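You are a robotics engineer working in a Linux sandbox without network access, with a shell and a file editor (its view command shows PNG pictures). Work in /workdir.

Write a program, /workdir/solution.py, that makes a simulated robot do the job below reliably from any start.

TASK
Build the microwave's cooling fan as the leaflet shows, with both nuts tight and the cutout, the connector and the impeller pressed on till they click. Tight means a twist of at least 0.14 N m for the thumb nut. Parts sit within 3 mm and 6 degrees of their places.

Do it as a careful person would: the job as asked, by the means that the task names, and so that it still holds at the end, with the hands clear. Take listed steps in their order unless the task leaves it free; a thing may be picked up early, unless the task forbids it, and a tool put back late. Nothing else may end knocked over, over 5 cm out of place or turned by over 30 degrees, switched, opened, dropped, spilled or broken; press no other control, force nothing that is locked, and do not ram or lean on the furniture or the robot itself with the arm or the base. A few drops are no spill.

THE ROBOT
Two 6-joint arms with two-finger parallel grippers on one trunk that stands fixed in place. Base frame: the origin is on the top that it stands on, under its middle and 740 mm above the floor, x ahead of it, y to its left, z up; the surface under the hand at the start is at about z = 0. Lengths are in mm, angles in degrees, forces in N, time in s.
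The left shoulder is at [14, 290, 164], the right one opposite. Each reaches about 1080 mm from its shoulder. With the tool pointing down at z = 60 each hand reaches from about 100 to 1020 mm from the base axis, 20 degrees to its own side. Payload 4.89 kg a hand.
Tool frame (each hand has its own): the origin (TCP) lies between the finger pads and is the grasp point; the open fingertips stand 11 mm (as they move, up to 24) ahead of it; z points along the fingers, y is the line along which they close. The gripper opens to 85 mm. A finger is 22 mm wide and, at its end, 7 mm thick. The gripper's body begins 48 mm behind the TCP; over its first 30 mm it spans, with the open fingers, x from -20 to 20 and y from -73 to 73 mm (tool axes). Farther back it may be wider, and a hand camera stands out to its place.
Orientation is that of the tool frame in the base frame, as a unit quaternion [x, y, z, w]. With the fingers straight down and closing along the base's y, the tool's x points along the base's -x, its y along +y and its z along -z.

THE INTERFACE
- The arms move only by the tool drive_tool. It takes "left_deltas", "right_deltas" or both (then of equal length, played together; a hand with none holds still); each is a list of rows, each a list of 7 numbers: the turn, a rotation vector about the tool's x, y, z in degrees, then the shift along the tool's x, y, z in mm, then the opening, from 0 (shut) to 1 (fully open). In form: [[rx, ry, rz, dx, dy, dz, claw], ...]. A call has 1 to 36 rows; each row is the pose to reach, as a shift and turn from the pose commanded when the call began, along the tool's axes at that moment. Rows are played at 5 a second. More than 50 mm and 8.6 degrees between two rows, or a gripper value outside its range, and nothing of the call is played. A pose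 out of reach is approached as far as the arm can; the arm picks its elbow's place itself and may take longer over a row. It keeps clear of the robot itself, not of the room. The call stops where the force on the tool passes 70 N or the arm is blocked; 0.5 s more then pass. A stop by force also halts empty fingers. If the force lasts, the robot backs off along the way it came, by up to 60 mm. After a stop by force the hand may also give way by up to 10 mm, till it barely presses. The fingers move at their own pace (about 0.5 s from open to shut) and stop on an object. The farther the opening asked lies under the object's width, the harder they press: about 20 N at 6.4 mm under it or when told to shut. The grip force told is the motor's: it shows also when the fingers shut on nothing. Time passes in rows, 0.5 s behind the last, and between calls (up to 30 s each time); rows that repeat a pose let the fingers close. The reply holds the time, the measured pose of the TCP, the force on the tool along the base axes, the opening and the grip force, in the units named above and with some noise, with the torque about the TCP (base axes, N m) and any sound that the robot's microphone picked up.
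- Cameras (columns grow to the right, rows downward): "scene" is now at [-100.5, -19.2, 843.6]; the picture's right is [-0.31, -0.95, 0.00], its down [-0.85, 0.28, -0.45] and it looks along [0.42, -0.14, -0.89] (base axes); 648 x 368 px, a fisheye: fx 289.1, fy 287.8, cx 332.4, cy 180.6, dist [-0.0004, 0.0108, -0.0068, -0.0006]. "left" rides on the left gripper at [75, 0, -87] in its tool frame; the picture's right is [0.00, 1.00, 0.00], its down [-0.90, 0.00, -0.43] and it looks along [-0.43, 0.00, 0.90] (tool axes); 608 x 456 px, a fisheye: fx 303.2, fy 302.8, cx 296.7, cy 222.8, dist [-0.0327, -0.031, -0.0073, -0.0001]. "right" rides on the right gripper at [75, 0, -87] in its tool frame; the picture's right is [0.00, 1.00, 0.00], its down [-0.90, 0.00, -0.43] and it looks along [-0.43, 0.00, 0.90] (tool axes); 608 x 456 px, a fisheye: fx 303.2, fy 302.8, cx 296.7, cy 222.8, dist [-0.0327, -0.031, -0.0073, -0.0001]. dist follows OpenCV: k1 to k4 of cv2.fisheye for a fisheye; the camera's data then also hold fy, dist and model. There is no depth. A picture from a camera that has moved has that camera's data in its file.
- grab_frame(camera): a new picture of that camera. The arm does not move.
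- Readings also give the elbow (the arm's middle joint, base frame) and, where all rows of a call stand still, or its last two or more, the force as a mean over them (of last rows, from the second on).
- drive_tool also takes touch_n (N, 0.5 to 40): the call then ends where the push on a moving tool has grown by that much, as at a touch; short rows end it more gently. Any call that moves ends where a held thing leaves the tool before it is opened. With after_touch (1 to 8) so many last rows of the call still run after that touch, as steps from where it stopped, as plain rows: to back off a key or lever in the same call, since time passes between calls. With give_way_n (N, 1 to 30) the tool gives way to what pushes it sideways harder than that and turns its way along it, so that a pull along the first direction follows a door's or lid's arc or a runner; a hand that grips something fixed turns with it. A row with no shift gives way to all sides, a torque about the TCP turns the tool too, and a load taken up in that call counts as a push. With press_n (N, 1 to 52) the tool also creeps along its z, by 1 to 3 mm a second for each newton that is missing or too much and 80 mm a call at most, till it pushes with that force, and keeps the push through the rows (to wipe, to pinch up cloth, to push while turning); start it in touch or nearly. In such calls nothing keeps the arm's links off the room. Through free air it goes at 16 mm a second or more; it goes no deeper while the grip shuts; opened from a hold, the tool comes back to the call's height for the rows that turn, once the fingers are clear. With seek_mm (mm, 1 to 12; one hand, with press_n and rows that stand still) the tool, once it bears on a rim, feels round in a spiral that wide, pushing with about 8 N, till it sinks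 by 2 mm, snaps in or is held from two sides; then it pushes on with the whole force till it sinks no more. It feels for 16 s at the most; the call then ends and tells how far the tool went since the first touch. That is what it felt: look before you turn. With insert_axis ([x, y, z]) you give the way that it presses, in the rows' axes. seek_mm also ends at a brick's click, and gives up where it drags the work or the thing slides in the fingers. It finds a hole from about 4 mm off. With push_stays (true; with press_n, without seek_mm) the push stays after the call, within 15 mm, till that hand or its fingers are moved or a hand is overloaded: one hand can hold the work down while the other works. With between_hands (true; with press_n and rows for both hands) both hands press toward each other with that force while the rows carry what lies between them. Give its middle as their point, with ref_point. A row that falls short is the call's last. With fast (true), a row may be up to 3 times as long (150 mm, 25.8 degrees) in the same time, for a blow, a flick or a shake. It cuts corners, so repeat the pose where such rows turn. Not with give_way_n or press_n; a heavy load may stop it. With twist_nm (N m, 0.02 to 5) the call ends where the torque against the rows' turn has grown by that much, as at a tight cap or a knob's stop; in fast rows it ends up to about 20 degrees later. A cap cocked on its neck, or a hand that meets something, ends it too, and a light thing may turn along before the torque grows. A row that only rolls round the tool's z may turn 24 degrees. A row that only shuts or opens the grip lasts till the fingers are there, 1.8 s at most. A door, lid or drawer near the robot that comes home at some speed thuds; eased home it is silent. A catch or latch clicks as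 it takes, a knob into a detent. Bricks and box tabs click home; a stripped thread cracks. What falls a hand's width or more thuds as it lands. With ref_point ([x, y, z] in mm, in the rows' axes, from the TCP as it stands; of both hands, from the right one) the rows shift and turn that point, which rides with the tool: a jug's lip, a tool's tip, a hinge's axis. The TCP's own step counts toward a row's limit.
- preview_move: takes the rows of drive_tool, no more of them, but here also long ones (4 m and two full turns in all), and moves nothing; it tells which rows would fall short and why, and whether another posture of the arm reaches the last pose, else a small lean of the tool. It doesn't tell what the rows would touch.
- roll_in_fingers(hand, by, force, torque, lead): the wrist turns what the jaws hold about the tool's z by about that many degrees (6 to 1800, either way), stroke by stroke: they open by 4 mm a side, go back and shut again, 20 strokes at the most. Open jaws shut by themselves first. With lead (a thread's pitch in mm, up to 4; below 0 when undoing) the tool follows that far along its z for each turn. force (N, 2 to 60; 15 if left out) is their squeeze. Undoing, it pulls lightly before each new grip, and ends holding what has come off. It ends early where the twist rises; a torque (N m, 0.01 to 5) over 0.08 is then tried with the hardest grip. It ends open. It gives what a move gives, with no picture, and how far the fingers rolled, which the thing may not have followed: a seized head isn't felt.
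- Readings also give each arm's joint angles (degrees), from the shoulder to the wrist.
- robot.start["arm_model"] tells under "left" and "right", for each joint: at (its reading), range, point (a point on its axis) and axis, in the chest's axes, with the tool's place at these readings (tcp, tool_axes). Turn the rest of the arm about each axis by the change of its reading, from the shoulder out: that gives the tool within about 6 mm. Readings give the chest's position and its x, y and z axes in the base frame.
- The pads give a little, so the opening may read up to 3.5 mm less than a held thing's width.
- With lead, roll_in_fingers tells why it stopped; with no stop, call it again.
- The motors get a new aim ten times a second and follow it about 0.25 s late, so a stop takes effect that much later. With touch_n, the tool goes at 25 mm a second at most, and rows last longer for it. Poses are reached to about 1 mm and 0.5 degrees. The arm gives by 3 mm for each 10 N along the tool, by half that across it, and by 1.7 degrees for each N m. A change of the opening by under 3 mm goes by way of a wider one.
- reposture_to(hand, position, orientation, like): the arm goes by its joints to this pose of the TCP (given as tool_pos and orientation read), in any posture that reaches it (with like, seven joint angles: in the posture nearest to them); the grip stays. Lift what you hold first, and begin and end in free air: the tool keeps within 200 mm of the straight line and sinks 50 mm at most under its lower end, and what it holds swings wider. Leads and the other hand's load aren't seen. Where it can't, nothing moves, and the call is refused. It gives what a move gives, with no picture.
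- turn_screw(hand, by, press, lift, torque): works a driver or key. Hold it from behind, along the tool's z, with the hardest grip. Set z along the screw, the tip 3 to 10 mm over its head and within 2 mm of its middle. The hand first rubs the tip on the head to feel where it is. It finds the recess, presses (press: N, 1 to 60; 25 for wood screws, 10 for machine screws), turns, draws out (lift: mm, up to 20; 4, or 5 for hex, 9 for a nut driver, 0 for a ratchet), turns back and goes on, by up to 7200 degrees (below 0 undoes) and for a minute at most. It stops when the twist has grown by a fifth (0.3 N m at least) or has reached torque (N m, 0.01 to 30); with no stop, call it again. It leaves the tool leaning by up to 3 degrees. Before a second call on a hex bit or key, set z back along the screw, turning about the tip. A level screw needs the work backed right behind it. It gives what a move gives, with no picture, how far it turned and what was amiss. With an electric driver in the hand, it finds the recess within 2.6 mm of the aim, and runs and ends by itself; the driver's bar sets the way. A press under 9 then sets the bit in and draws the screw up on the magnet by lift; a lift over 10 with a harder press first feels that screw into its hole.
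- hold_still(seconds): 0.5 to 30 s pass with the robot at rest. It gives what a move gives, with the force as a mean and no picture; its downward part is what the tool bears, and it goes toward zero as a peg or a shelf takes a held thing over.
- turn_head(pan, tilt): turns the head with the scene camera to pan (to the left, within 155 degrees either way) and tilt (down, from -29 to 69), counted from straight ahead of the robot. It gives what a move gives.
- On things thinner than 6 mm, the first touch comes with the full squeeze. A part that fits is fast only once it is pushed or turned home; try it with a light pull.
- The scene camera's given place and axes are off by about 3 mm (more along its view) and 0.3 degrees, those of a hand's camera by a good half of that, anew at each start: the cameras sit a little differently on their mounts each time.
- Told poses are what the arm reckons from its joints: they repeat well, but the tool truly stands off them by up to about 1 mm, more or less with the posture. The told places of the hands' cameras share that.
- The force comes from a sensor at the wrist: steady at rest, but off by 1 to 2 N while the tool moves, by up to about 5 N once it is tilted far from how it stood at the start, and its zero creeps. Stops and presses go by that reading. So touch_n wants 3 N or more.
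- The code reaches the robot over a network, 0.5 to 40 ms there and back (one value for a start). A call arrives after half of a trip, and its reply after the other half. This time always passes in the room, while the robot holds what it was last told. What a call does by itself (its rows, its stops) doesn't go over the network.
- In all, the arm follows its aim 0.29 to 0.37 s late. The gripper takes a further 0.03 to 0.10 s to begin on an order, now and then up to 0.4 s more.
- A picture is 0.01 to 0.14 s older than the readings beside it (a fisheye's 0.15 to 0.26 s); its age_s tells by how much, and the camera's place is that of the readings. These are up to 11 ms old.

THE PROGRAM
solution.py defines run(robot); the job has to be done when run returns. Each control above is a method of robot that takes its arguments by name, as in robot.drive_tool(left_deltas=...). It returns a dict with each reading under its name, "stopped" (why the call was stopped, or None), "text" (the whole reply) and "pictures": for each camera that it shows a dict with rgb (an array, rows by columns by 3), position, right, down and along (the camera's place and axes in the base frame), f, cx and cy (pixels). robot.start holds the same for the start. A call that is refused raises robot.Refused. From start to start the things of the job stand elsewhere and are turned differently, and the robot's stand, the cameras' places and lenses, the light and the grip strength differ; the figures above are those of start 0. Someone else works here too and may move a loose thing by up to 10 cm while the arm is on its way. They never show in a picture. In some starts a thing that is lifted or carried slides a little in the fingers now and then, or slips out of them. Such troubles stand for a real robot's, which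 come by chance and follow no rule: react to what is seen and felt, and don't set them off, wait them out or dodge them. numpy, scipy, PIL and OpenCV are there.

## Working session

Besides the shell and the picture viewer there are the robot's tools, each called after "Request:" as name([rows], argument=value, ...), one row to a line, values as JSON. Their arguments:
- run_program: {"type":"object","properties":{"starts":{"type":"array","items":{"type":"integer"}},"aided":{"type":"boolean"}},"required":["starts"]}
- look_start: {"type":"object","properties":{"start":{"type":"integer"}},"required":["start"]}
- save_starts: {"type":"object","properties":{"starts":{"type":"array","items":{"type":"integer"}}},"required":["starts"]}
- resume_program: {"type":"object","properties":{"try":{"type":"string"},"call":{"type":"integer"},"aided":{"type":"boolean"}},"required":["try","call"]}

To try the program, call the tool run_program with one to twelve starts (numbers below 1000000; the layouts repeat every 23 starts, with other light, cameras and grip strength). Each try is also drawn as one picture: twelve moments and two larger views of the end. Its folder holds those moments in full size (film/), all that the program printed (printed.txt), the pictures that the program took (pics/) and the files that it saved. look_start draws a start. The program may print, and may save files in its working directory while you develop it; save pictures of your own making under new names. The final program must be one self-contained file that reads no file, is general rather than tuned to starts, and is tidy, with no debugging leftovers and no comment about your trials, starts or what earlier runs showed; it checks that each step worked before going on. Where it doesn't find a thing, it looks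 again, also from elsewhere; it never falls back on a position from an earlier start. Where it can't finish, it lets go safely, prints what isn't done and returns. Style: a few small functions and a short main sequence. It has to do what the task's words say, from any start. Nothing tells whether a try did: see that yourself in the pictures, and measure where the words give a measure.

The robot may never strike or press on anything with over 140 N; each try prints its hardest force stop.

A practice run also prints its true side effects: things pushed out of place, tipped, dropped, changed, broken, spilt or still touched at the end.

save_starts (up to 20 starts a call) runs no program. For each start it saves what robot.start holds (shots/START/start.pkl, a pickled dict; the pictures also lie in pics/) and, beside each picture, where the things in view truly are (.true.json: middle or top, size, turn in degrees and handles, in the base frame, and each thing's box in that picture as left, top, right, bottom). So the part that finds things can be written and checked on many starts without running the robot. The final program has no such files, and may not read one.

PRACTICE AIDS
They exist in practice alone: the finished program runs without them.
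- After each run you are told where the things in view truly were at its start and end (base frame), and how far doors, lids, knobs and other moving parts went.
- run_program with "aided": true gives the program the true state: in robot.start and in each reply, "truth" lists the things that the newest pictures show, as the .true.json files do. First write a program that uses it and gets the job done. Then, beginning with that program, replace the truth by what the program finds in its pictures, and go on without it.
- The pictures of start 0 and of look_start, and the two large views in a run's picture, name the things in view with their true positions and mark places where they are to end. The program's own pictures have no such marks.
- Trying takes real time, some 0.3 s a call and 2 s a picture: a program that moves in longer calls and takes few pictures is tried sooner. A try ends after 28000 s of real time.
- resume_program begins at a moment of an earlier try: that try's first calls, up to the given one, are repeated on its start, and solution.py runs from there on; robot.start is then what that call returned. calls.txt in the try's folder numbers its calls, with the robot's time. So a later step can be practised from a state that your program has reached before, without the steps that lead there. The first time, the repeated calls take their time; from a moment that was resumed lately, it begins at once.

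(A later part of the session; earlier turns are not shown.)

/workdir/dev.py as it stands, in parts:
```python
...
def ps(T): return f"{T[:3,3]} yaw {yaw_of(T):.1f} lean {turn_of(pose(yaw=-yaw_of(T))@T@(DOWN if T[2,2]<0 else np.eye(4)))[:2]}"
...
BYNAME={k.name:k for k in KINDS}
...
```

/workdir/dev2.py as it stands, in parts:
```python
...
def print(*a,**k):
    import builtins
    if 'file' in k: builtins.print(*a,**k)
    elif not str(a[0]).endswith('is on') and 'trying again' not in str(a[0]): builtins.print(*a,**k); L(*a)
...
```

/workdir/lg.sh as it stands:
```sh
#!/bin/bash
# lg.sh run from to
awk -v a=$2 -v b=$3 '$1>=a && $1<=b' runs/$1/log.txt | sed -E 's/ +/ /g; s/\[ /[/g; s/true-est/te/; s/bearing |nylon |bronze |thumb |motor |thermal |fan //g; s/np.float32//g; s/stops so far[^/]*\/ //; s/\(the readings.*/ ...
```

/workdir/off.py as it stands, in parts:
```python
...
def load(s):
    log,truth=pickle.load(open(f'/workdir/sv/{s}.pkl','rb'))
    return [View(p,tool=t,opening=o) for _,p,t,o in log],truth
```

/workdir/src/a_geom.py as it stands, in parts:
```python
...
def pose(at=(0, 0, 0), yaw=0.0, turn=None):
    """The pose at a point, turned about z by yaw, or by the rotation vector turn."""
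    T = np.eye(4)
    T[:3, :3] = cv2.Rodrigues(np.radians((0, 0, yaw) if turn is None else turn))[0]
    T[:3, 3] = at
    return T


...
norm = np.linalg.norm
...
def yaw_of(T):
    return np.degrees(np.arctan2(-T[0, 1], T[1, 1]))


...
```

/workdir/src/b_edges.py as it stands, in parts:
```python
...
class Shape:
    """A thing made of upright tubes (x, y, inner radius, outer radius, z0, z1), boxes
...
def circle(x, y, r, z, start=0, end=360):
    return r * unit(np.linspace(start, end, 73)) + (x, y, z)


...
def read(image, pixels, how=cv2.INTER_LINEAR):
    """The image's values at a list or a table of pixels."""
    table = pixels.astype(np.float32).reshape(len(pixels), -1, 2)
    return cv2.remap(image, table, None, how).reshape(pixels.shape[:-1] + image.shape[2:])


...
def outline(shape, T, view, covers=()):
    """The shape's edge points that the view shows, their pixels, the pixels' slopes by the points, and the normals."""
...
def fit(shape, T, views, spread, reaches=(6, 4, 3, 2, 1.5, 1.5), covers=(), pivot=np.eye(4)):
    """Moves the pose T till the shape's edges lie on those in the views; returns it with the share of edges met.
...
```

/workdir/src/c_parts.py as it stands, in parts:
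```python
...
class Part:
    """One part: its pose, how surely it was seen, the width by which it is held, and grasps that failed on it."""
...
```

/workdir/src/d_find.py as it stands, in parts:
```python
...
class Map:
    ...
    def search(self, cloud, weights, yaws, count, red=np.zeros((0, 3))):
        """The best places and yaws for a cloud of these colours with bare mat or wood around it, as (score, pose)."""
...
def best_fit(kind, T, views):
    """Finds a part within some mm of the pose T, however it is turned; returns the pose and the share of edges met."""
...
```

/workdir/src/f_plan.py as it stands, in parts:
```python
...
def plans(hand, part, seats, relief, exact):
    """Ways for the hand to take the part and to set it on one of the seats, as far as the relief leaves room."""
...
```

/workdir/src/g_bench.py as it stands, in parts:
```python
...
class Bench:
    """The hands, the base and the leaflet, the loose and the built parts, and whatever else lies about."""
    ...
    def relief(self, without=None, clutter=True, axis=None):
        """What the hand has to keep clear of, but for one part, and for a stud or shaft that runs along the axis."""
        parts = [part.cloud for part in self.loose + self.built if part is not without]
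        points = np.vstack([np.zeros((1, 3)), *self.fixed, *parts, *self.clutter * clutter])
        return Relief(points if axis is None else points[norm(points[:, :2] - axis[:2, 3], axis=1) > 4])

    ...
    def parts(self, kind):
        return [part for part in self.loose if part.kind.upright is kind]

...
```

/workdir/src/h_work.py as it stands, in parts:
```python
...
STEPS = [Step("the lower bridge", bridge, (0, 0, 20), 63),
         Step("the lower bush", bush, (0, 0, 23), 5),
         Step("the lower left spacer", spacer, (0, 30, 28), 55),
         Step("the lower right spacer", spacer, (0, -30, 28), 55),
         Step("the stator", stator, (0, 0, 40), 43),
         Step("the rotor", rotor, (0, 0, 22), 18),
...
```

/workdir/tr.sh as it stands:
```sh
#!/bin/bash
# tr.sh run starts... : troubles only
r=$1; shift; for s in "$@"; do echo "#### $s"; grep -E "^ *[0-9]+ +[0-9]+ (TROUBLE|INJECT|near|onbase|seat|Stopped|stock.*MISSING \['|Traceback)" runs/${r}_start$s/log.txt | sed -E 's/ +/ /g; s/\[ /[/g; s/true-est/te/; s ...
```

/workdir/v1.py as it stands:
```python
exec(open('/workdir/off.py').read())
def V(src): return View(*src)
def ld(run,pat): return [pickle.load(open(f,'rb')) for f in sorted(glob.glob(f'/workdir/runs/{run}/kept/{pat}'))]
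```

```bash
cd /workdir && cat > e22.py <<'E'
exec(open('/workdir/v1.py').read())
st=pickle.load(open('shots/0/start.pkl','rb'))
class R: start=st
def state(run,n):
    k,hs,*s,loose,built=pickle.load(open(f'runs/{run}/st_{n}.pkl','rb'))
    b=Bench(R); b.base,b.leaflet,b.covered,b.fixed,b.clutter=s; b.loose,b.built=[[Part(BYNAME[n],T) for n,T in l] for l in (loose,built)]
    return b,k
Bench.use=lambda s,h:h; feasible=lambda p,r:True
if __name__=='__main__':
    b,k=state('030_start20',448); step=STEPS[k]; part=b.parts(step.kind)[0]; print(part.T[:3,3],yaw_of(part.T),b.base[:3,3])
    seats=[b.base@pose(step.seat)]
    for cl in (True,False):
        room=b.relief(part,cl,seats[0])
        for h in b.hands:
            for p in sorted(plans(h,part,seats,room,True),key=lambda p:p.cost)[:6]: print(cl,h.name,'%.1f'%p.cost,p.opening,ps(p.pick),'|',ps(p.seat@p.hold))
E
cat off.py | head -20; OMP_NUM_THREADS=1 python3 e22.py | head -30
```

```text
import pickle,glob,sys,time
exec(''.join(open(f).read() for f in sorted(glob.glob('/workdir/src/[a-y]_*.py'))))
exec(open('/workdir/dev.py').read())
import cv
def load(s):
    log,truth=pickle.load(open(f'/workdir/sv/{s}.pkl','rb'))
    return [View(p,tool=t,opening=o) for _,p,t,o in log],truth
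[ 256.29 -365.75    0.  ] -69.39701123085288 [ 294.59 -119.42   -0.  ]
True right 21.6 26 [ 258.44 -371.46   33.57] yaw -69.4 lean [ 0. 30.] | [ 341.67 -131.     97.57] yaw -0.1 lean [-0. 30.]
True right 27.6 19 [ 258.44 -371.46   33.57] yaw -69.4 lean [ 0. 30.] | [ 341.67 -131.     97.57] yaw -0.1 lean [-0. 30.]
False right 21.6 26 [ 258.44 -371.46   33.57] yaw -69.4 lean [ 0. 30.] | [ 341.67 -131.     97.57] yaw -0.1 lean [-0. 30.]
False right 27.6 19 [ 258.44 -371.46   33.57] yaw -69.4 lean [ 0. 30.] | [ 341.67 -131.     97.57] yaw -0.1 lean [-0. 30.]
```

```bash
cd /workdir && cat > e23.py <<'E'
exec(open('/workdir/v1.py').read())
cv2.setNumThreads(1)
CUP=Shape(lines=[circle(0,0,7.3,8)],step=1)
def mk(z0,z1,hole): return Shape([(0, 0, hole, 12.5, 0, 8), (0, 30, 2.8, 8, z0, z1), (0, -30, 2.8, 8, z0, z1)],[(-7, 7, 10, 26.5, z0, z1), (-7, 7, -26.5, -10, z0, z1)])
fs=sorted(glob.glob('runs/029_start45/kept/*_seen.pkl'))+sorted(glob.glob('runs/030_start*/kept/*_seen.pkl'))+sorted(glob.glob('runs/028_start*/kept/*_seen.pkl'))
for f in fs:
    srcs,name,T0,tr=pickle.load(open(f,'rb'))
    if name!='bearing bridge': continue
    vs=[V(s) for s in srcs]; T,sh=best_fit(bridge,T0,vs)
    t=min([t for t in tr if t['name']==name] or [dict(centre=(0,0,0),tilt=-1)],key=lambda t:norm(np.array(t['centre'])-T[:3,3]))
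    o=[fit(S,T,vs,(2,2,0,0,0,3),(3,2,1.5,1.5))[1] for S in (mk(4,8,3),mk(0,4,3),mk(0,8,3),mk(2,6,3),mk(0,8,7.3))]
    print(f[5:-9],t['tilt'],'%.2f'%sh,np.array(o),'cup',np.array([fit(CUP,T,[v],(.3,.3,.3),(1.5,1.5))[1] for v in vs]),flush=True)
E
OMP_NUM_THREADS=1 python3 e23.py | head -50
```

```text
029_start45/kept/0181 -1 0.69 [0.66 0.47 0.65 0.65 0.69] cup [0.97 0.67]
029_start45/kept/0207 -1 0.59 [0.64 0.5  0.66 0.59 0.59] cup [0.04 0.06]
030_start11/kept/0091 0 0.65 [0.65 0.44 0.61 0.5  0.61] cup [0.82 0.46]
030_start11/kept/0135 0 0.23 [0.22 0.19 0.22 0.22 0.23] cup [0.49 0.48]
030_start11/kept/0153 0 0.68 [0.65 0.43 0.63 0.53 0.66] cup [0.94 0.97]
030_start11/kept/0409 0 0.65 [0.61 0.4  0.6  0.5  0.64] cup [0.73 0.93]
030_start13/kept/0072 0 0.61 [0.58 0.45 0.57 0.63 0.57] cup [0.6  0.91]
030_start13/kept/0278 0 0.68 [0.66 0.51 0.65 0.65 0.67] cup [0.95 0.41]
030_start13/kept/0298 0 0.62 [0.57 0.38 0.56 0.61 0.59] cup [0.86 0.9 ]
030_start20/kept/0073 0 0.67 [0.66 0.45 0.65 0.64 0.66] cup [0.88 0.7 ]
030_start20/kept/0282 0 0.64 [0.64 0.5  0.64 0.65 0.64] cup [0.79 0.43]
030_start21/kept/0073 0 0.66 [0.63 0.42 0.61 0.59 0.64] cup [0.93 0.8 ]
030_start21/kept/0268 0 0.66 [0.64 0.43 0.68 0.56 0.7 ] cup [0.98 0.78]
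030_start21/kept/0286 0 0.66 [0.63 0.44 0.6  0.6  0.64] cup [0.86 0.95]
030_start21/kept/0293 0 0.68 [0.65 0.45 0.65 0.62 0.67] cup [0.96 0.8 ]
030_start24/kept/0072 0 0.68 [0.65 0.46 0.65 0.6  0.67] cup [0.84 0.82]
030_start24/kept/0396 0 0.52 [0.46 0.29 0.47 0.34 0.51] cup [0.94 0.89]
030_start24/kept/0414 0 0.60 [0.57 0.37 0.57 0.57 0.61] cup [0.94 0.78]
030_start24/kept/0421 0 0.66 [0.64 0.44 0.63 0.61 0.65] cup [0.92 0.58]
030_start24/kept/0447 0 0.67 [0.64 0.44 0.64 0.56 0.66] cup [0.95 0.72]
030_start27/kept/0090 0 0.69 [0.68 0.49 0.65 0.64 0.66] cup [0.66 0.78]
030_start27/kept/0108 0 0.68 [0.66 0.48 0.67 0.65 0.67] cup [0.64 0.95]
030_start27/kept/0115 0 0.69 [0.68 0.46 0.66 0.6  0.68] cup [0.84 0.91]
030_start28/kept/0073 0 0.70 [0.67 0.48 0.69 0.61 0.71] cup [0.82 0.76]
030_start28/kept/0111 16 0.36 [0.4  0.38 0.36 0.4  0.4 ] cup [0.4  0.93]
030_start28/kept/0129 0 0.68 [0.64 0.42 0.64 0.57 0.68] cup [0.95 0.84]
030_start28/kept/0385 0 0.72 [0.72 0.69 0.71 0.73 0.72] cup [0.65 0.74]
030_start28/kept/0403 0 0.66 [0.64 0.47 0.63 0.63 0.66] cup [0.74 0.78]
030_start30/kept/0073 0 0.65 [0.63 0.46 0.64 0.57 0.66] cup [0.67 0.76]
030_start35/kept/0072 0 0.62 [0.6  0.4  0.6  0.59 0.62] cup [0.48 0.86]
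030_start35/kept/0288 0 0.64 [0.63 0.4  0.63 0.56 0.64] cup [0.58 0.69]
030_start68/kept/0073 0 0.66 [0.64 0.41 0.6  0.5  0.63] cup [0.82 0.57]
030_start68/kept/0293 0 0.65 [0.64 0.45 0.65 0.61 0.66] cup [0.76 0.72]
028_start16/kept/0071 0 0.66 [0.64 0.42 0.62 0.55 0.64] cup [0.77 0.89]
028_start16/kept/0267 0 0.44 [0.44 0.34 0.4  0.42 0.4 ] cup [0.01 0.56]
028_start17/kept/0069 0 0.68 [0.65 0.39 0.62 0.52 0.66] cup [0.92 0.96]
028_start17/kept/0252 0 0.65 [0.63 0.48 0.63 0.59 0.65] cup [0.85 0.7 ]
028_start18/kept/0066 0 0.70 [0.67 0.45 0.64 0.55 0.65] cup [0.82 0.87]
028_start18/kept/0246 0 0.71 [0.71 0.53 0.7  0.6  0.69] cup [0.82 0.84]
028_start18/kept/0263 0 0.67 [0.66 0.46 0.66 0.63 0.67] cup [0.86 0.6 ]
028_start19/kept/0067 0 0.67 [0.65 0.47 0.67 0.61 0.68] cup [0.79 0.65]
028_start19/kept/0250 0 0.67 [0.65 0.44 0.64 0.63 0.65] cup [0.93 0.75]
028_start20/kept/0067 0 0.69 [0.67 0.47 0.67 0.64 0.69] cup [0.94 0.72]
028_start21/kept/0067 0 0.65 [0.62 0.42 0.6  0.53 0.63] cup [0.92 0.79]
028_start21/kept/0310 0 0.66 [0.63 0.45 0.67 0.58 0.7 ] cup [0.97 0.72]
028_start21/kept/0327 0 0.67 [0.63 0.42 0.62 0.59 0.65] cup [0.94 0.94]
028_start21/kept/0334 0 0.67 [0.64 0.44 0.63 0.62 0.67] cup [0.95 0.77]
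028_start35/kept/0066 0 0.62 [0.59 0.4  0.57 0.59 0.6 ] cup [0.65 0.8 ]
028_start48/kept/0066 0 0.71 [0.68 0.51 0.67 0.57 0.69] cup [0.76 0.75]
028_start48/kept/0266 0 0.67 [0.66 0.5  0.7  0.63 0.71] cup [0.67 0.88]Traceback (most recent call last):
  File "/workdir/e23.py", line 12, in <module>
    print(f[5:-9],t['tilt'],'%.2f'%sh,np.array(o),'cup',np.array([fit(CUP,T,[v],(.3,.3,.3),(1.5,1.5))[1] for v in vs]),flush=True)
    ~~~~~^^^^^^^^^^^^^^^^^^^^^^^^^^^^^^^^^^^^^^^^^^^^^^^^^^^^^^^^^^^^^^^^^^^^^^^^^^^^^^^^^^^^^^^^^^^^^^^^^^^^^^^^^^^^^^^^^^^^^^^^^
BrokenPipeError: [Errno 32] Broken pipe
Exception ignored on flushing sys.stdout:
BrokenPipeError: [Errno 32] Broken pipe
```

```bash
cd /workdir && python3 - <<'E'
import glob,re,collections
d=collections.defaultdict(list)
for f in glob.glob('runs/030_start*/log.txt')+glob.glob('runs/028_start*/log.txt'):
    for l in open(f):
        if '=====' in l: st=l.split('=====')[1].strip()
        m=re.search(r'confirm (True|False) ([\d.]+)',l)
        if m: d[st].append(float(m.group(2)))
for k,v in d.items(): print(k,sorted(v)[:4],'med',sorted(v)[len(v)//2])
E
N=30 ./tr.sh 030 28 21 11 | head -40
```

```text
the lower bridge [0.48, 0.48, 0.5, 0.52] med 0.57
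the lower bush [0.5, 0.56, 0.57, 0.58] med 0.63
the lower left spacer [0.47, 0.5, 0.52, 0.52] med 0.65
the lower right spacer [0.52, 0.53, 0.53, 0.54] med 0.66
the stator [0.57, 0.57, 0.6, 0.6] med 0.67
the rotor [0.39, 0.42, 0.48, 0.49] med 0.61
the upper left spacer [0.54, 0.54, 0.55, 0.61] med 0.69
the upper right spacer [0.53, 0.54, 0.56, 0.59] med 0.66
the upper bridge [0.61, 0.63, 0.63, 0.63] med 0.67
the upper bush [0.55, 0.57, 0.58, 0.59] med 0.62
the left thumb nut [0.8, 0.82, 0.84, 0.86] med 0.91
the right thumb nut [0.74, 0.77, 0.78, 0.81] med 0.86
the connector [0.41, 0.45, 0.48, 0.48] med 0.57
the cutout [0.63, 0.66, 0.67, 0.67] med 0.69
the impeller [0.7, 0.71, 0.73, 0.75] med 0.76
the shroud [0.51, 0.56, 0.58, 0.59] med 0.66
#### 28
 78 169 INJECT 0.9 [296.1 -120.9 112. ] y0 t0.6
 81 173 TROUBLE a bridge has slipped from the fingers
 91 185 near [296. -121. 116.] [] TRUTH [([323.0, -112.0, 34.0], 16)]
 103 206 onbase 45s bridge [('bridge', '[324.7 -114.3 20. ] y91 t0.0', 1.03, 'te [-1.7 2.3 10. ] tilt 16 dyaw 5')] TRUTH [([323.0, -112.0, 34.0], 16),
 284 521 INJECT 0.8 [276.2 -60.1 90.9] y-89 t0.1
 287 525 TROUBLE a spacer has slipped from the fingers
 297 545 near [276. -60. 97.] [] TRUTH [([276.0, -62.0, 26.0], 0)]
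 309 566 onbase 1s spacer [('spacer', '[277.2 -61. 20. ] y0 t0.0', 1.45, 'te [-1.2 -1. 0.2] tilt 0')] TRUTH [([146.0, 221.0, 6.0], 0), ([276.0, -62.0,
 634 1150 INJECT 0.5 [397.1 -178.3 57. ] y-45 t0.3
 637 1154 TROUBLE a cutout has slipped from the fingers
 647 1167 near [397. -178. 66.] [('cutout', '[397.4 -179.3 -0. ] y137 t0.0', 1.5, 'te [-0.4 0.3 0.1] tilt 0 dyaw 2')] TRUTH []
 730 1280 INJECT 0 [409.8 -566.7 15.1] y64 t0.2
 733 1284 TROUBLE a shroud has slipped from the fingers
 743 1297 near [410. -567. 67.] [('shroud', '[413.9 -564.5 -0.4] y63 t0.1', 1.5, 'te [7.7 5.6 0.4] tilt 0 dyaw -0')] TRUTH []
#### 21
#### 11
 121 241 TROUBLE the lower bridge does not go on
 135 258 TROUBLE a bridge is not where it was
 145 274 near [420. -320. 4.] [('bridge', '[443.3 -328.2 -0. ] y61 t0.0', 1.47, 'te [-0.3 1.2 0. ] tilt 0 dyaw -0')] TRUTH []
 177 328 TROUBLE a bush is not where it was
 187 342 near [223. 319. 6.] [('bush', '[295.5 366.4 0. ] y0 t0.0', 1.57, 'te [-0.5 0.6 0.2] tilt 0')] TRUTH []
 302 518 TROUBLE the stator does not go on
 513 884 TROUBLE a nut has slipped from the fingers
 523 897 near [295. -304. 48.] [('nut#0', '[187.1 -290.2 -0. ] y50 t0.0', 1.35, 'te [-0.1 1.2 -0.5] tilt 90 dyaw 180')] TRUTH []
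 551 961 near [400. -320. 14.] [('nut', '[399.6 -321. -0. ] y-0 t0.0', 1.59, 'te [0.4 1. 0.5] tilt 0')] TRUTH []
```

```bash
cd /workdir && ./lg.sh 030_start11 85 135 170 | head -32; echo; ./lg.sh 030_start11 268 330 170 | head -32
```

```text
 91 183 seen bridge [132.8 24.2 0. ] y173 t0.0 d [-0.4 0.2 0. ] sh 0.63 0.69 te [0.2 -0.2 -0. ] tilt 0 dyaw 0
 94 189 shut 24.8 [132.7 24. 25. ] y83 t0.5
 99 194 sight d [0.6 0.6 0. ] [-0. -0.2 3. ] sh 0.34 base [-0.3 0.2] te [0.5 3.3 2. ] tilt 31 dyaw -4
 102 197 lower [-0.2 -1. 56. ]
 103 198 press 7 [0. -0.3 -2.8] [-3.3, 5.1, 4.8] None
 104 204 > the right went: [0.6, -1.3, -30.7] / stopped in row 3 (right hand): sank
 104 204 press 7 [0.7 -1.4 -30.4] [0.0, -0.5, 1.3] None
 107 206 sight d [0. 0. 0.] [0. 0. 0.] sh 0.21 base [-0.1 0.2] te [-0.4 11.4 5.4] tilt 56 dyaw -23
 110 210 lower [-0.1 -0.3 23.1]
 111 211 press 7 [0.4 0.3 -1. ] [-0.2, -0.3, 6.3] None
 112 222 > the right went: [1.8, -5.6, -5.3] / stopped in row 3 (right hand): sank
 112 222 press 7 [1.7 -5.6 -5.3] [0.0, 0.2, 1.3] None
 115 225 sight d [0. 0. 0.] [0. 0. 0.] sh 0.27 base [-0. 0.5] te [1. 11.5 8.7] tilt 48 dyaw -20
 116 226 > stopped in row 1 (right hand): touch
 118 228 lower [0.8 0.6 19.2]
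 119 229 press 7 [0.1 -0.2 0. ] [7.5, 1.7, 5.7] None
 120 239 > the right went: [8.8, -5.0, -1.9]
 120 239 press 7 [8.8 -4.9 -1.9] [-0.6, 1.6, 6.1] None
 121 241 TROUBLE the lower bridge does not go on
 124 246 > stopped in row 5 (right hand): touch
 125 247 lower [-0.3 0.3 16.9]
 127 250 setdown bridge [420. -320. 0.] y-90 t0.0
 128 250 plan 0s bridge 11.6 right w 25 38 [420. -320. 25.6] y-0 t0.0 | [295. -120.7 45.6] y90 t0.0
 135 258 seen bridge [420. -320. 0.] y-90 t0.0 d [0. 0. 0.] sh 0.17 0.14 te [23. -7. 0.] tilt 0 dyaw -29
 135 258 TROUBLE a bridge is not where it was

 272 458 seen stator [193.1 -26.3 16.7] y-161 t7.5 d [-0.1 -0.1 0.8] sh 0.75 0.72 te [0.2 0.6 -0.7] tilt 8 dyaw -0
 275 465 shut 76.0 [173.7 -31. 31.1] y19 t7.5
 280 473 sight d [-0.4 1.6 0.1] [-0.7 0.2 -2. ] sh 0.34 base [0.3 -0. ] te [0.7 0.2 -0. ] tilt 1 dyaw -2
 283 476 lower [0. 0.2 42.8]
 284 478 press 7 [0.2 0.1 -1.9] [2.1, 0.2, 2.9] None
 285 481 > the right went: [-0.8, 0.6, -10.7] / stopped in row 3 (right hand): sank
 285 481 press 7 [-0.6 0.7 -10.7] [0.0, -0.2, -2.1] None
 288 483 sight d [-0.1 -0. -0.3] [0. -1.1 0.4] sh 0.32 base [0.4 -0.2] te [0.9 -0.1 -0.1] tilt 8 dyaw -1
 291 486 lower [0.1 0.1 32.9]
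 292 487 press 7 [0.1 0. -0.4] [-1.2, -2.5, 4.5] None
 293 504 > the right went: [3.4, 1.2, -5.1]
 293 504 press 7 [3.2 1.1 -4.9] [0.6, -1.6, 0.4] None
 296 506 sight d [0.6 1.3 -0.1] [0.1 -0.2 -1. ] sh 0.39 base [0.2 -0.2] te [-4.2 1. 1.2] tilt 0 dyaw 1
 297 508 > stopped in row 1 (right hand): touch
 298 508 > stopped in row 1 (right hand): touch
 299 510 lower [3.4 0.2 34.4]
 300 511 press 7 [0.2 0.2 -1.2] [2.4, -2.1, 4.4] None
 301 517 > the right went: [-0.9, -0.1, -2.6] / stopped in row 3 (right hand): sank
 301 517 press 7 [-0.8 -0.1 -2.7] [-0.2, -0.7, -2.2] None
 302 518 TROUBLE the stator does not go on
 306 527 lower [1.1 0.3 2.7]
 308 530 setdown stator [448.2 -320. 4. ] y180 t10.0
 309 530 plan 0s stator 15.5 right w 76 85 [433.4 -320. 23.6] y-0 t10.0 | [313. -120.7 56.8] y180 t0.0
 315 537 seen stator [450.2 -323.3 4.5] y178 t10.2 d [2. -3.3 0.5] sh 0.70 0.64 te [-0. 0.7 -0.1] tilt 10 dyaw 0
 318 543 shut 76.0 [435.5 -323.9 24.3] y-3 t10.5
 323 552 sight d [-0.4 0.1 0. ] [0.4 -0.3 0.4] sh 0.69 base [-0.1 -0.3] te [1.2 0.7 0.5] tilt 1 dyaw 0
 326 557 lower [0.1 0.3 0.6]
 330 561 confirm True 0.73 [-0. 0.] te [1.1 0.8 0.2] tilt 0 dyaw 0
 330 561 ===== the rotor
```

```bash
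cd /workdir && ls runs/030_start11/kept | grep held | head -12; ls runs/030_start11/fits | head -40 | tr '\n' ' '; cat w1.py
```

```text
0099_held.pkl
0107_held.pkl
0115_held.pkl
0161_held.pkl
0208_held.pkl
0232_held.pkl
0257_held.pkl
0280_held.pkl
0288_held.pkl
0296_held.pkl
0323_held.pkl
0347_held.pkl
001_seen.png 002_seen.png 003_held.png 004_held.png 005_held.png 006_seen.png 007_seen.png 008_held.png 009_put.png 010_seen.png 011_seen.png 012_held.png 013_put.png 014_seen.png 015_held.png 016_put.png 017_seen.png 018_held.png 019_put.png 020_seen.png 021_held.png 022_held.png 023_held.png 024_seen.png 025_held.png 026_put.png 027_seen.png 028_held.png 029_put.png 030_seen.png 031_held.png 032_put.png 033_seen.png 034_held.png 035_put.png 036_seen.png 037_held.png 038_put.png 039_seen.png 040_held.png import cv2,numpy as np,sys
ims=[cv2.imread(f) for f in sys.argv[2:]]
h=max(i.shape[0] for i in ims); ims=[np.pad(i,((0,h-i.shape[0]),(0,0),(0,0))) for i in ims]
n=int(sys.argv[1]); rows=[np.hstack(ims[k:k+n]) for k in range(0,len(ims),n)]; w=max(r.shape[1] for r in rows)
cv2.imwrite('v/w.png',np.vstack([np.pad(r,((0,0),(0,w-r.shape[1]),(0,0))) for r in rows]))
```

```bash
cd /workdir && cat > e24.py <<'E'
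exec(open('/workdir/v1.py').read())
ims=[]
for n in (99,161,280,323):
    src,name,LT,B,built,tr=ld('030_start11',f'{n:04d}_held.pkl')[0]; v=V(src); k=BYNAME[name]; T=src[2]@LT
    im=cv2.resize(src[0]['rgb'],None,fx=2,fy=2,interpolation=cv2.INTER_CUBIC)
    for p in outline(k.shape,T,v)[1]: cv2.circle(im,tuple(((p*2+.5)*8).astype(int).tolist()),6,(0,255,255),-1,shift=3)
    ims.append(im[200:800,250:950])
cv2.imwrite('v/w.png',np.vstack([np.hstack(ims[:2]),np.hstack(ims[2:])])[:,:,::-1])
E
python3 e24.py
```

```text
(no output)
```

View /workdir/v/w.png

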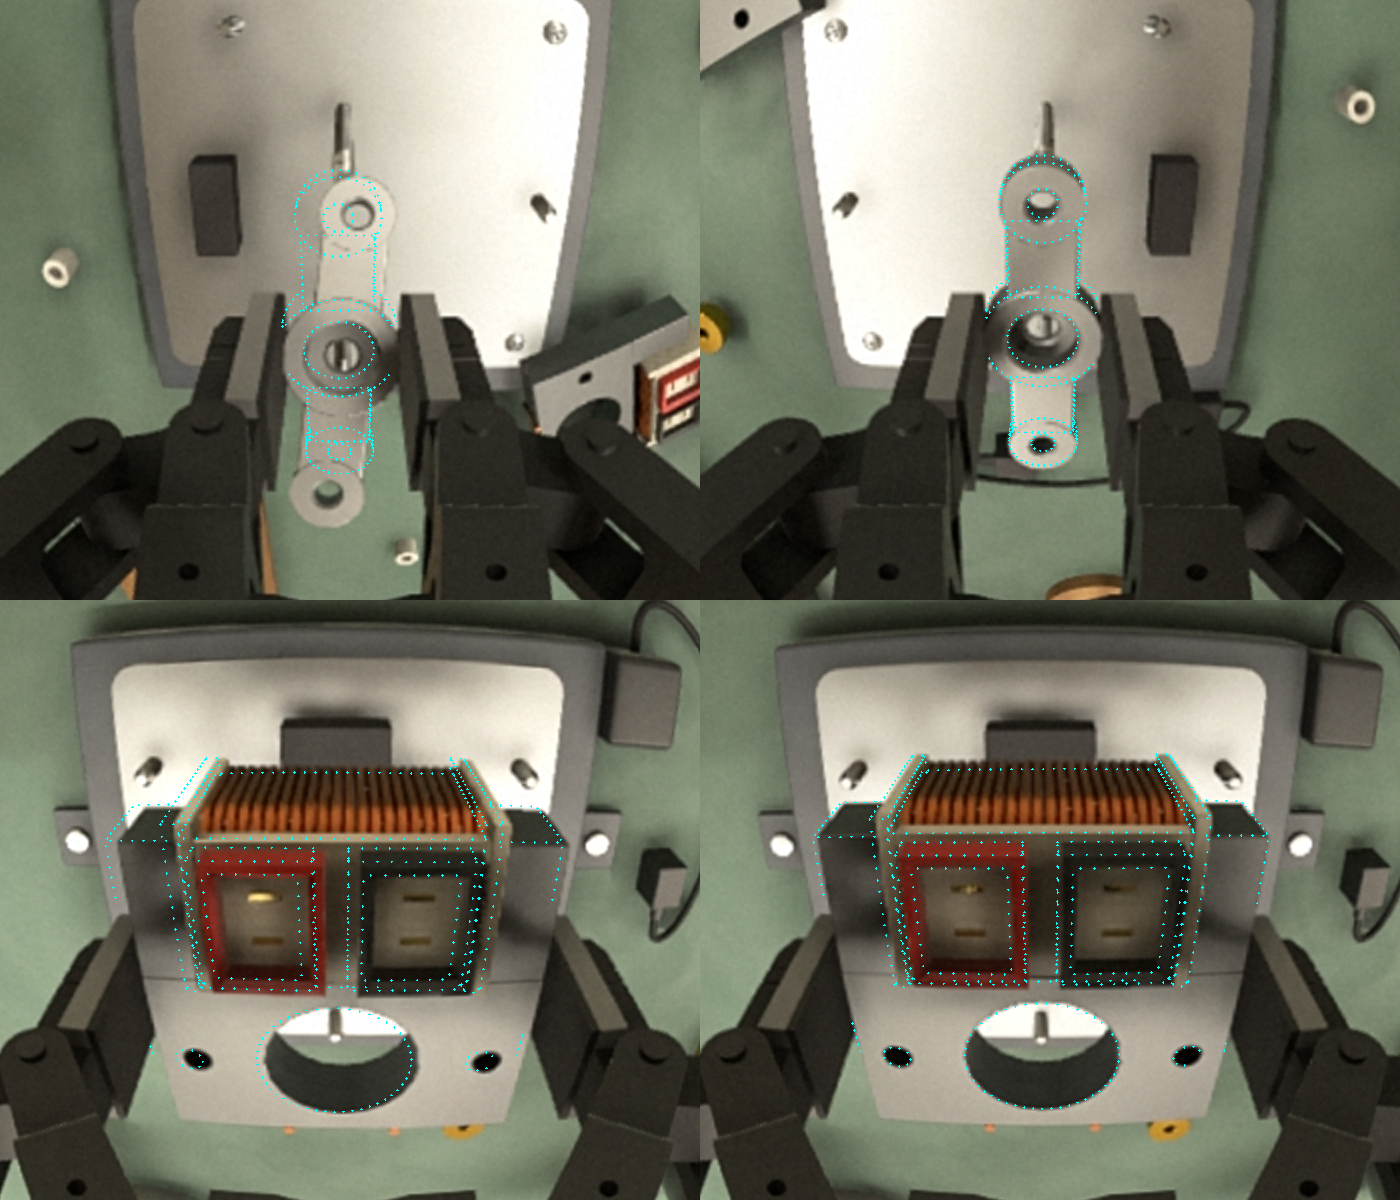

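```bash
cd /workdir && python3 - <<'E'
import glob,re,collections
import numpy as np
d=collections.defaultdict(list)
for f in sorted(glob.glob('runs/030_start*/log.txt')+glob.glob('runs/028_start*/log.txt')+glob.glob('runs/027_start*/log.txt')):
    prev=''
    for l in open(f):
        if ' seen ' in l: st=l.split()[3]; first=True
        m=re.search(r'sight d \[(.*?)\] \[(.*?)\] sh ([\d.]+)',l)
        if m and first:
            first=False; dd=np.array(m.group(1).split(),float); r=np.array(m.group(2).split(),float); d[st].append(float(m.group(3)))
            if float(m.group(3))<.42 or abs(dd).max()>1.8 or abs(r).max()>3: print(f[5:-8],st,re.sub(' +',' ',l.strip())[:150])
for k,v in d.items(): print(k,len(v),sorted(v)[:6],'med',sorted(v)[len(v)//2])
E
```

```text
027_start11 [ 168 346 sight d [ 0.3 0.5 -0. ] [-0.1 0.1 -4.2] sh 0.61 base [0.3 0.3] true-est [-0.4 -0.2 -0.7] tilt 1 dyaw 1
027_start11 [ 563 1048 sight d [ 1.2 0.1 10. ] [-0.1 -0.4 -1.8] sh 0.53 base [ 0.1 -0. ] true-est [ 0.2 0.4 13.5] tilt 46 dyaw -2
027_start13 [ 73 160 sight d [-0.5 1.9 0. ] [-0. -0.3 -0.1] sh 0.66 base [-0.2 0.1] true-est [ 1.4 -0.5 0.5] tilt 0 dyaw 0
027_start14 [91.4 73 154 sight d [ 0.6 -1.7 0. ] [-0.1 0.2 4.5] sh 0.58 base [-0.1 -0.1] true-est [ 0.6 -0.8 -0.3] tilt 0 dyaw 0
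027_start14 [233.9 216 369 sight d [-5.2 1.1 8.6] [ 0.1 -0.1 0. ] sh 0.44 base [0.9 0. ] true-est [ 0.6 -0.9 -4.6] tilt 0
027_start14 [453.9 453 836 sight d [-1.4 -0.1 -0. ] [-0. -0.9 0.4] sh 0.41 base [0.2 0.3] true-est [-0.8 -1.1 0.6] tilt 1 dyaw 1
027_start14 [ 522 935 sight d [ 0.4 -1.9 1. ] [0.9 0.3 1.1] sh 0.76 base [-0.2 0. ] true-est [-0.1 0.2 -1.3] tilt 1 dyaw 0
027_start15 [ 580 1006 sight d [-0.7 2.1 0.9] [-0.9 0.1 -0.1] sh 0.80 base [-0.1 0. ] true-est [ 9.8 -4.3 0.7] tilt 1 dyaw -0
027_start23 [ 547 958 sight d [-0. -0.9 2. ] [-0.1 -0.9 1.4] sh 0.76 base [ 0.2 -0.1] true-est [-0.7 -1.4 0.2] tilt 1 dyaw 17
027_start23 [ 569 988 sight d [-0.8 2.5 1.1] [-1.1 0.1 -0.7] sh 0.79 base [-0.2 -0.1] true-est [8.6 7.3 0.8] tilt 1 dyaw -0
027_start25 [ 670 1222 sight d [-0.7 -2. 0.5] [ 0.5 -0. 0.4] sh 0.76 base [-0.4 0. ] true-est [ 0.3 -10.1 -0.2] tilt 1 dyaw -1
027_start26 [76.1 101 197 sight d [0. 2. 0.] [-0.1 -0.3 0. ] sh 0.67 base [-0.1 -0. ] true-est [ 1.7 -0.6 0.5] tilt 0
027_start26 [ 477 847 sight d [-1.9 1.7 2. ] [ 0.1 -0.8 0. ] sh 0.86 base [-0.2 0.1] true-est [ 1. -1.2 2.2] tilt 0 dyaw -0
027_start33 [ 635 1087 sight d [0.7 2.1 1.3] [-1.2 0.1 -0.3] sh 0.73 base [-0.4 -0.3] true-est [ 0.3 11.8 0.5] tilt 2 dyaw -0
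028_start16 [ 525 945 sight d [-0.4 -2.9 1.2] [ 1.2 -0.1 -0.3] sh 0.70 base [-0.6 -0.3] true-est [ 0.6 -10.5 0.5] tilt 1 dyaw -0
028_start17 [ 484 878 sight d [-0.5 2.9 0.8] [-0.8 0.1 -0.2] sh 0.77 base [-0. 0.2] true-est [8.4 5.7 0.9] tilt 1 dyaw -0
028_start48 [ 181 323 sight d [-0.3 -0.5 5.5] [-0. 1.6 -0.3] sh 0.64 base [ 0.2 -0. ] true-est [-1.7 0.1 1.2] tilt 2 dyaw -0
028_start48 [416.4 542 997 sight d [0. 0. 0.] [-0. -0. -0.] sh 0.23 base [-0.2 0.4] true-est [ 6.4 -3.8 2. ] tilt 27 dyaw 24
028_start54 [ 473 824 sight d [0.1 2.1 0.7] [-0.7 0.1 0.8] sh 0.75 base [-0.7 -0.1] true-est [-0.5 9.8 0.6] tilt 1 dyaw 1
028_start56 [ 520 936 sight d [1.8 2.1 0.9] [-0.8 0.3 0.1] sh 0.73 base [-0.5 -0.3] true-est [ 0.2 10.9 0.3] tilt 1 dyaw 0
030_start11 bridge 99 194 sight d [0.6 0.6 0. ] [-0. -0.2 3. ] sh 0.34 base [-0.3 0.2] true-est [0.5 3.3 2. ] tilt 31 dyaw -4
030_start11 spacer 232 402 sight d [-1.1 -0.9 2. ] [ 0. -0.1 0. ] sh 0.67 base [0.1 0.1] true-est [-0.7 -1.2 2.4] tilt 1
030_start11 stator 280 473 sight d [-0.4 1.6 0.1] [-0.7 0.2 -2. ] sh 0.34 base [ 0.3 -0. ] true-est [ 0.7 0.2 -0. ] tilt 1 dyaw -2
030_start11 bush 440 727 sight d [-3. -0.2 6.9] [ 0. 0.3 -0. ] sh 0.87 base [0.1 0.3] true-est [-0.3 -0.2 7.3] tilt 0
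030_start11 connector 616 1112 sight d [ 1.4 0.6 10. ] [0.1 0.1 2.3] sh 0.45 base [-0.1 0.2] true-est [-1.8 0.5 10.6] tilt 1 dyaw 1
030_start11 impeller 690 1208 sight d [0.3 0. 2. ] [-0.1 0.2 0.6] sh 0.67 base [0.1 0.1] true-est [-1.8 2.3 -0.7] tilt 1 dyaw 18
030_start11 shroud 714 1242 sight d [-0.9 -0. -0.2] [-0.1 -0.5 -0.1] sh 0.32 base [-0.1 0.8] true-est [ 18.4 -4.2 -11.8] tilt 9 dyaw -2
030_start13 shroud 609 1032 sight d [0.1 2.4 0.6] [-0.6 -0.1 -0. ] sh 0.76 base [-0.5 -0.2] true-est [ 2.2 -0.6 0.7] tilt 1 dyaw 1
030_start20 connector 494 912 sight d [-2. -0.1 0. ] [-0. -0.2 0.2] sh 0.41 base [ 0.3 -0. ] true-est [-3.3 -0.1 3.6] tilt 26 dyaw 0
030_start21 connector 448 779 sight d [-0.6 0.2 2. ] [-0. -0.5 0.2] sh 0.56 base [-0. -0.4] true-est [-2.4 0. 2.4] tilt 1 dyaw 1
030_start21 shroud 526 874 sight d [-3.2 1.8 8.9] [-0.9 -1.2 -0.1] sh 0.48 base [-0.1 0.3] true-est [-3.5 0.5 1.8] tilt 4 dyaw -0
030_start24 stator 250 406 sight d [0. 0. 0.] [-0. -0. 0.] sh 0.18 base [ 0.3 -0.3] true-est [ 15.8 -0.3 -22.4] tilt 54 dyaw -3
030_start30 bridge 81 173 sight d [-0.5 1.1 -0. ] [0. 0.1 0.4] sh 0.40 base [0. 0.1] true-est [ 1. -0.5 -0.3] tilt 0 dyaw 0
030_start30 rotor 245 415 sight d [0. 0. 0.] [-0. -0. -0.] sh 0.25 base [ 0.1 -0.1] true-est [ 0.3 3. -33.7] tilt 6
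[ 106 [0.43, 0.46, 0.46, 0.46, 0.48, 0.48] med 0.71
[218.9 1 [0.72] med 0.72
[409.2 1 [0.71] med 0.71
[307. 1 [0.69] med 0.69
[193.3 1 [0.62] med 0.62
[241.9 1 [0.61] med 0.61
[258.4 1 [0.68] med 0.68
[163.6 1 [0.6] med 0.6
[221.3 1 [0.73] med 0.73
[425.1 1 [0.54] med 0.54
[138.6 2 [0.47, 0.69] med 0.69
[323.6 1 [0.64] med 0.64
[288.2 1 [0.5] med 0.5
[219.7 1 [0.62] med 0.62
[220.7 1 [0.67] med 0.67
[219.9 1 [0.68] med 0.68
[469.4 1 [0.79] med 0.79
[231.3 1 [0.66] med 0.66
[287.4 1 [0.52] med 0.52
[218.4 1 [0.73] med 0.73
[378.3 1 [0.58] med 0.58
[219. 1 [0.72] med 0.72
[91.4 1 [0.58] med 0.58
[300.7 1 [0.62] med 0.62
[316.3 1 [0.65] med 0.65
[454.2 1 [0.75] med 0.75
[505.3 1 [0.62] med 0.62
[233.9 1 [0.44] med 0.44
[283.1 1 [0.66] med 0.66
[259.2 1 [0.63] med 0.63
[251.5 1 [0.64] med 0.64
[403.3 1 [0.72] med 0.72
[453.9 1 [0.41] med 0.41
[170.6 2 [0.61, 0.64] med 0.64
[289.6 1 [0.59] med 0.59
[127.2 1 [0.66] med 0.66
[269.5 1 [0.69] med 0.69
[275.1 2 [0.44, 0.61] med 0.61
[73.7 1 [0.64] med 0.64
[501.8 1 [0.64] med 0.64
[319.4 1 [0.62] med 0.62
[219.8 1 [0.55] med 0.55
[186.8 1 [0.78] med 0.78
[134.5 1 [0.6] med 0.6
[259.4 1 [0.64] med 0.64
[195.6 1 [0.68] med 0.68
[375. 1 [0.59] med 0.59
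[401.2 1 [0.79] med 0.79
[288. 1 [0.63] med 0.63
[188.8 1 [0.68] med 0.68
[409.5 1 [0.55] med 0.55
[114.8 2 [0.6, 0.65] med 0.65
[497.2 2 [0.61, 0.64] med 0.64
[156.1 1 [0.67] med 0.67
[465.4 1 [0.67] med 0.67
[356.1 1 [0.62] med 0.62
[297. 1 [0.67] med 0.67
[235.4 1 [0.56] med 0.56
[269.1 1 [0.68] med 0.68
[114.5 1 [0.7] med 0.7
[416.2 1 [0.59] med 0.59
[181.7 1 [0.64] med 0.64
[76.1 1 [0.67] med 0.67
[145.1 1 [0.7] med 0.7
[206.2 1 [0.72] med 0.72
[316.9 1 [0.67] med 0.67
[418.2 1 [0.74] med 0.74
[404.9 1 [0.68] med 0.68
[405.4 1 [0.58] med 0.58
[377.8 1 [0.67] med 0.67
[533.3 1 [0.57] med 0.57
[165.9 1 [0.59] med 0.59
[160.6 1 [0.55] med 0.55
[177.2 1 [0.58] med 0.58
[274.6 2 [0.61, 0.62] med 0.62
[168.7 1 [0.66] med 0.66
[334.3 1 [0.7] med 0.7
[244.3 1 [0.64] med 0.64
[504.5 2 [0.67, 0.68] med 0.68
[104.7 1 [0.59] med 0.59
[266.6 1 [0.75] med 0.75
[146. 1 [0.61] med 0.61
[212.8 1 [0.73] med 0.73
[148.8 1 [0.69] med 0.69
[440.8 1 [0.71] med 0.71
[359.4 1 [0.7] med 0.7
[157.3 1 [0.76] med 0.76
[499.6 1 [0.63] med 0.63
[402. 1 [0.64] med 0.64
[476.3 1 [0.63] med 0.63
[244.1 1 [0.66] med 0.66
[445.6 1 [0.64] med 0.64
[436.6 1 [0.66] med 0.66
[226.6 1 [0.61] med 0.61
[413.8 1 [0.63] med 0.63
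[176.5 1 [0.57] med 0.57
[324.1 1 [0.59] med 0.59
[153.1 1 [0.44] med 0.44
[243.9 2 [0.58, 0.63] med 0.63
[88. 1 [0.62] med 0.62
[165. 1 [0.69] med 0.69
[117.7 1 [0.75] med 0.75
[371.3 1 [0.59] med 0.59
[516.1 1 [0.61] med 0.61
[266.8 1 [0.73] med 0.73
[191.3 1 [0.8] med 0.8
[334.8 1 [0.64] med 0.64
[180.6 1 [0.61] med 0.61
[453. 1 [0.67] med 0.67
[104.8 1 [0.62] med 0.62
[139. 1 [0.75] med 0.75
[439.2 1 [0.42] med 0.42
[421.6 1 [0.58] med 0.58
[287.7 1 [0.66] med 0.66
[480.7 1 [0.65] med 0.65
[300.9 1 [0.63] med 0.63
[172.5 1 [0.69] med 0.69
[335. 1 [0.67] med 0.67
[479.9 1 [0.67] med 0.67
[516.2 1 [0.58] med 0.58
[419.1 1 [0.61] med 0.61
[145.7 1 [0.68] med 0.68
[394.3 1 [0.58] med 0.58
[164.1 1 [0.57] med 0.57
[498.3 1 [0.66] med 0.66
[168.4 1 [0.44] med 0.44
[190.7 1 [0.53] med 0.53
[218.1 1 [0.57] med 0.57
[249.3 1 [0.61] med 0.61
[197.6 1 [0.7] med 0.7
[439.4 1 [0.64] med 0.64
[299.2 1 [0.67] med 0.67
[133.3 1 [0.64] med 0.64
[138.3 1 [0.73] med 0.73
[480.5 1 [0.67] med 0.67
[209.1 1 [0.64] med 0.64
[410.6 1 [0.61] med 0.61
[102.7 1 [0.6] med 0.6
[223.2 1 [0.64] med 0.64
[355.3 1 [0.7] med 0.7
[369.4 1 [0.63] med 0.63
[407.9 1 [0.61] med 0.61
[120.6 1 [0.59] med 0.59
[459.6 1 [0.6] med 0.6
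[208.2 1 [0.71] med 0.71
[189.8 1 [0.82] med 0.82
[137. 1 [0.61] med 0.61
[322.5 1 [0.54] med 0.54
[287.1 1 [0.45] med 0.45
[156.4 1 [0.77] med 0.77
[465.7 1 [0.74] med 0.74
[356.3 1 [0.78] med 0.78
[297.3 1 [0.61] med 0.61
[235.8 1 [0.7] med 0.7
[270. 1 [0.62] med 0.62
[114.3 1 [0.65] med 0.65
[416.4 1 [0.23] med 0.23
[166.5 1 [0.61] med 0.61
[161.2 1 [0.67] med 0.67
[177.6 1 [0.77] med 0.77
[274.1 1 [0.78] med 0.78
[168. 1 [0.69] med 0.69
[333.9 1 [0.5] med 0.5
[103.8 1 [0.67] med 0.67
[266.2 1 [0.83] med 0.83
[421.8 1 [0.73] med 0.73
[146.1 1 [0.53] med 0.53
[213. 1 [0.6] med 0.6
[149.2 1 [0.59] med 0.59
[441.1 1 [0.62] med 0.62
[359.7 1 [0.67] med 0.67
[202.6 1 [0.54] med 0.54
[499.7 1 [0.52] med 0.52
[402.3 1 [0.68] med 0.68
[477.1 1 [0.57] med 0.57
[244.4 1 [0.54] med 0.54
[446. 1 [0.58] med 0.58
[437. 1 [0.52] med 0.52
bridge 19 [0.34, 0.4, 0.52, 0.55, 0.57, 0.59] med 0.61
bush 17 [0.47, 0.48, 0.5, 0.52, 0.54, 0.54] med 0.62
spacer 46 [0.45, 0.5, 0.51, 0.55, 0.56, 0.58] med 0.68
stator 11 [0.18, 0.34, 0.5, 0.56, 0.58, 0.62] med 0.62
rotor 9 [0.25, 0.42, 0.55, 0.57, 0.61, 0.62] med 0.61
nut 19 [0.65, 0.66, 0.66, 0.67, 0.67, 0.67] med 0.71
connector 6 [0.41, 0.45, 0.51, 0.54, 0.56, 0.61] med 0.54
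cutout 5 [0.67, 0.7, 0.71, 0.74, 0.77] med 0.71
impeller 5 [0.63, 0.67, 0.69, 0.7, 0.71] med 0.69
shroud 5 [0.32, 0.48, 0.66, 0.75, 0.76] med 0.66
```

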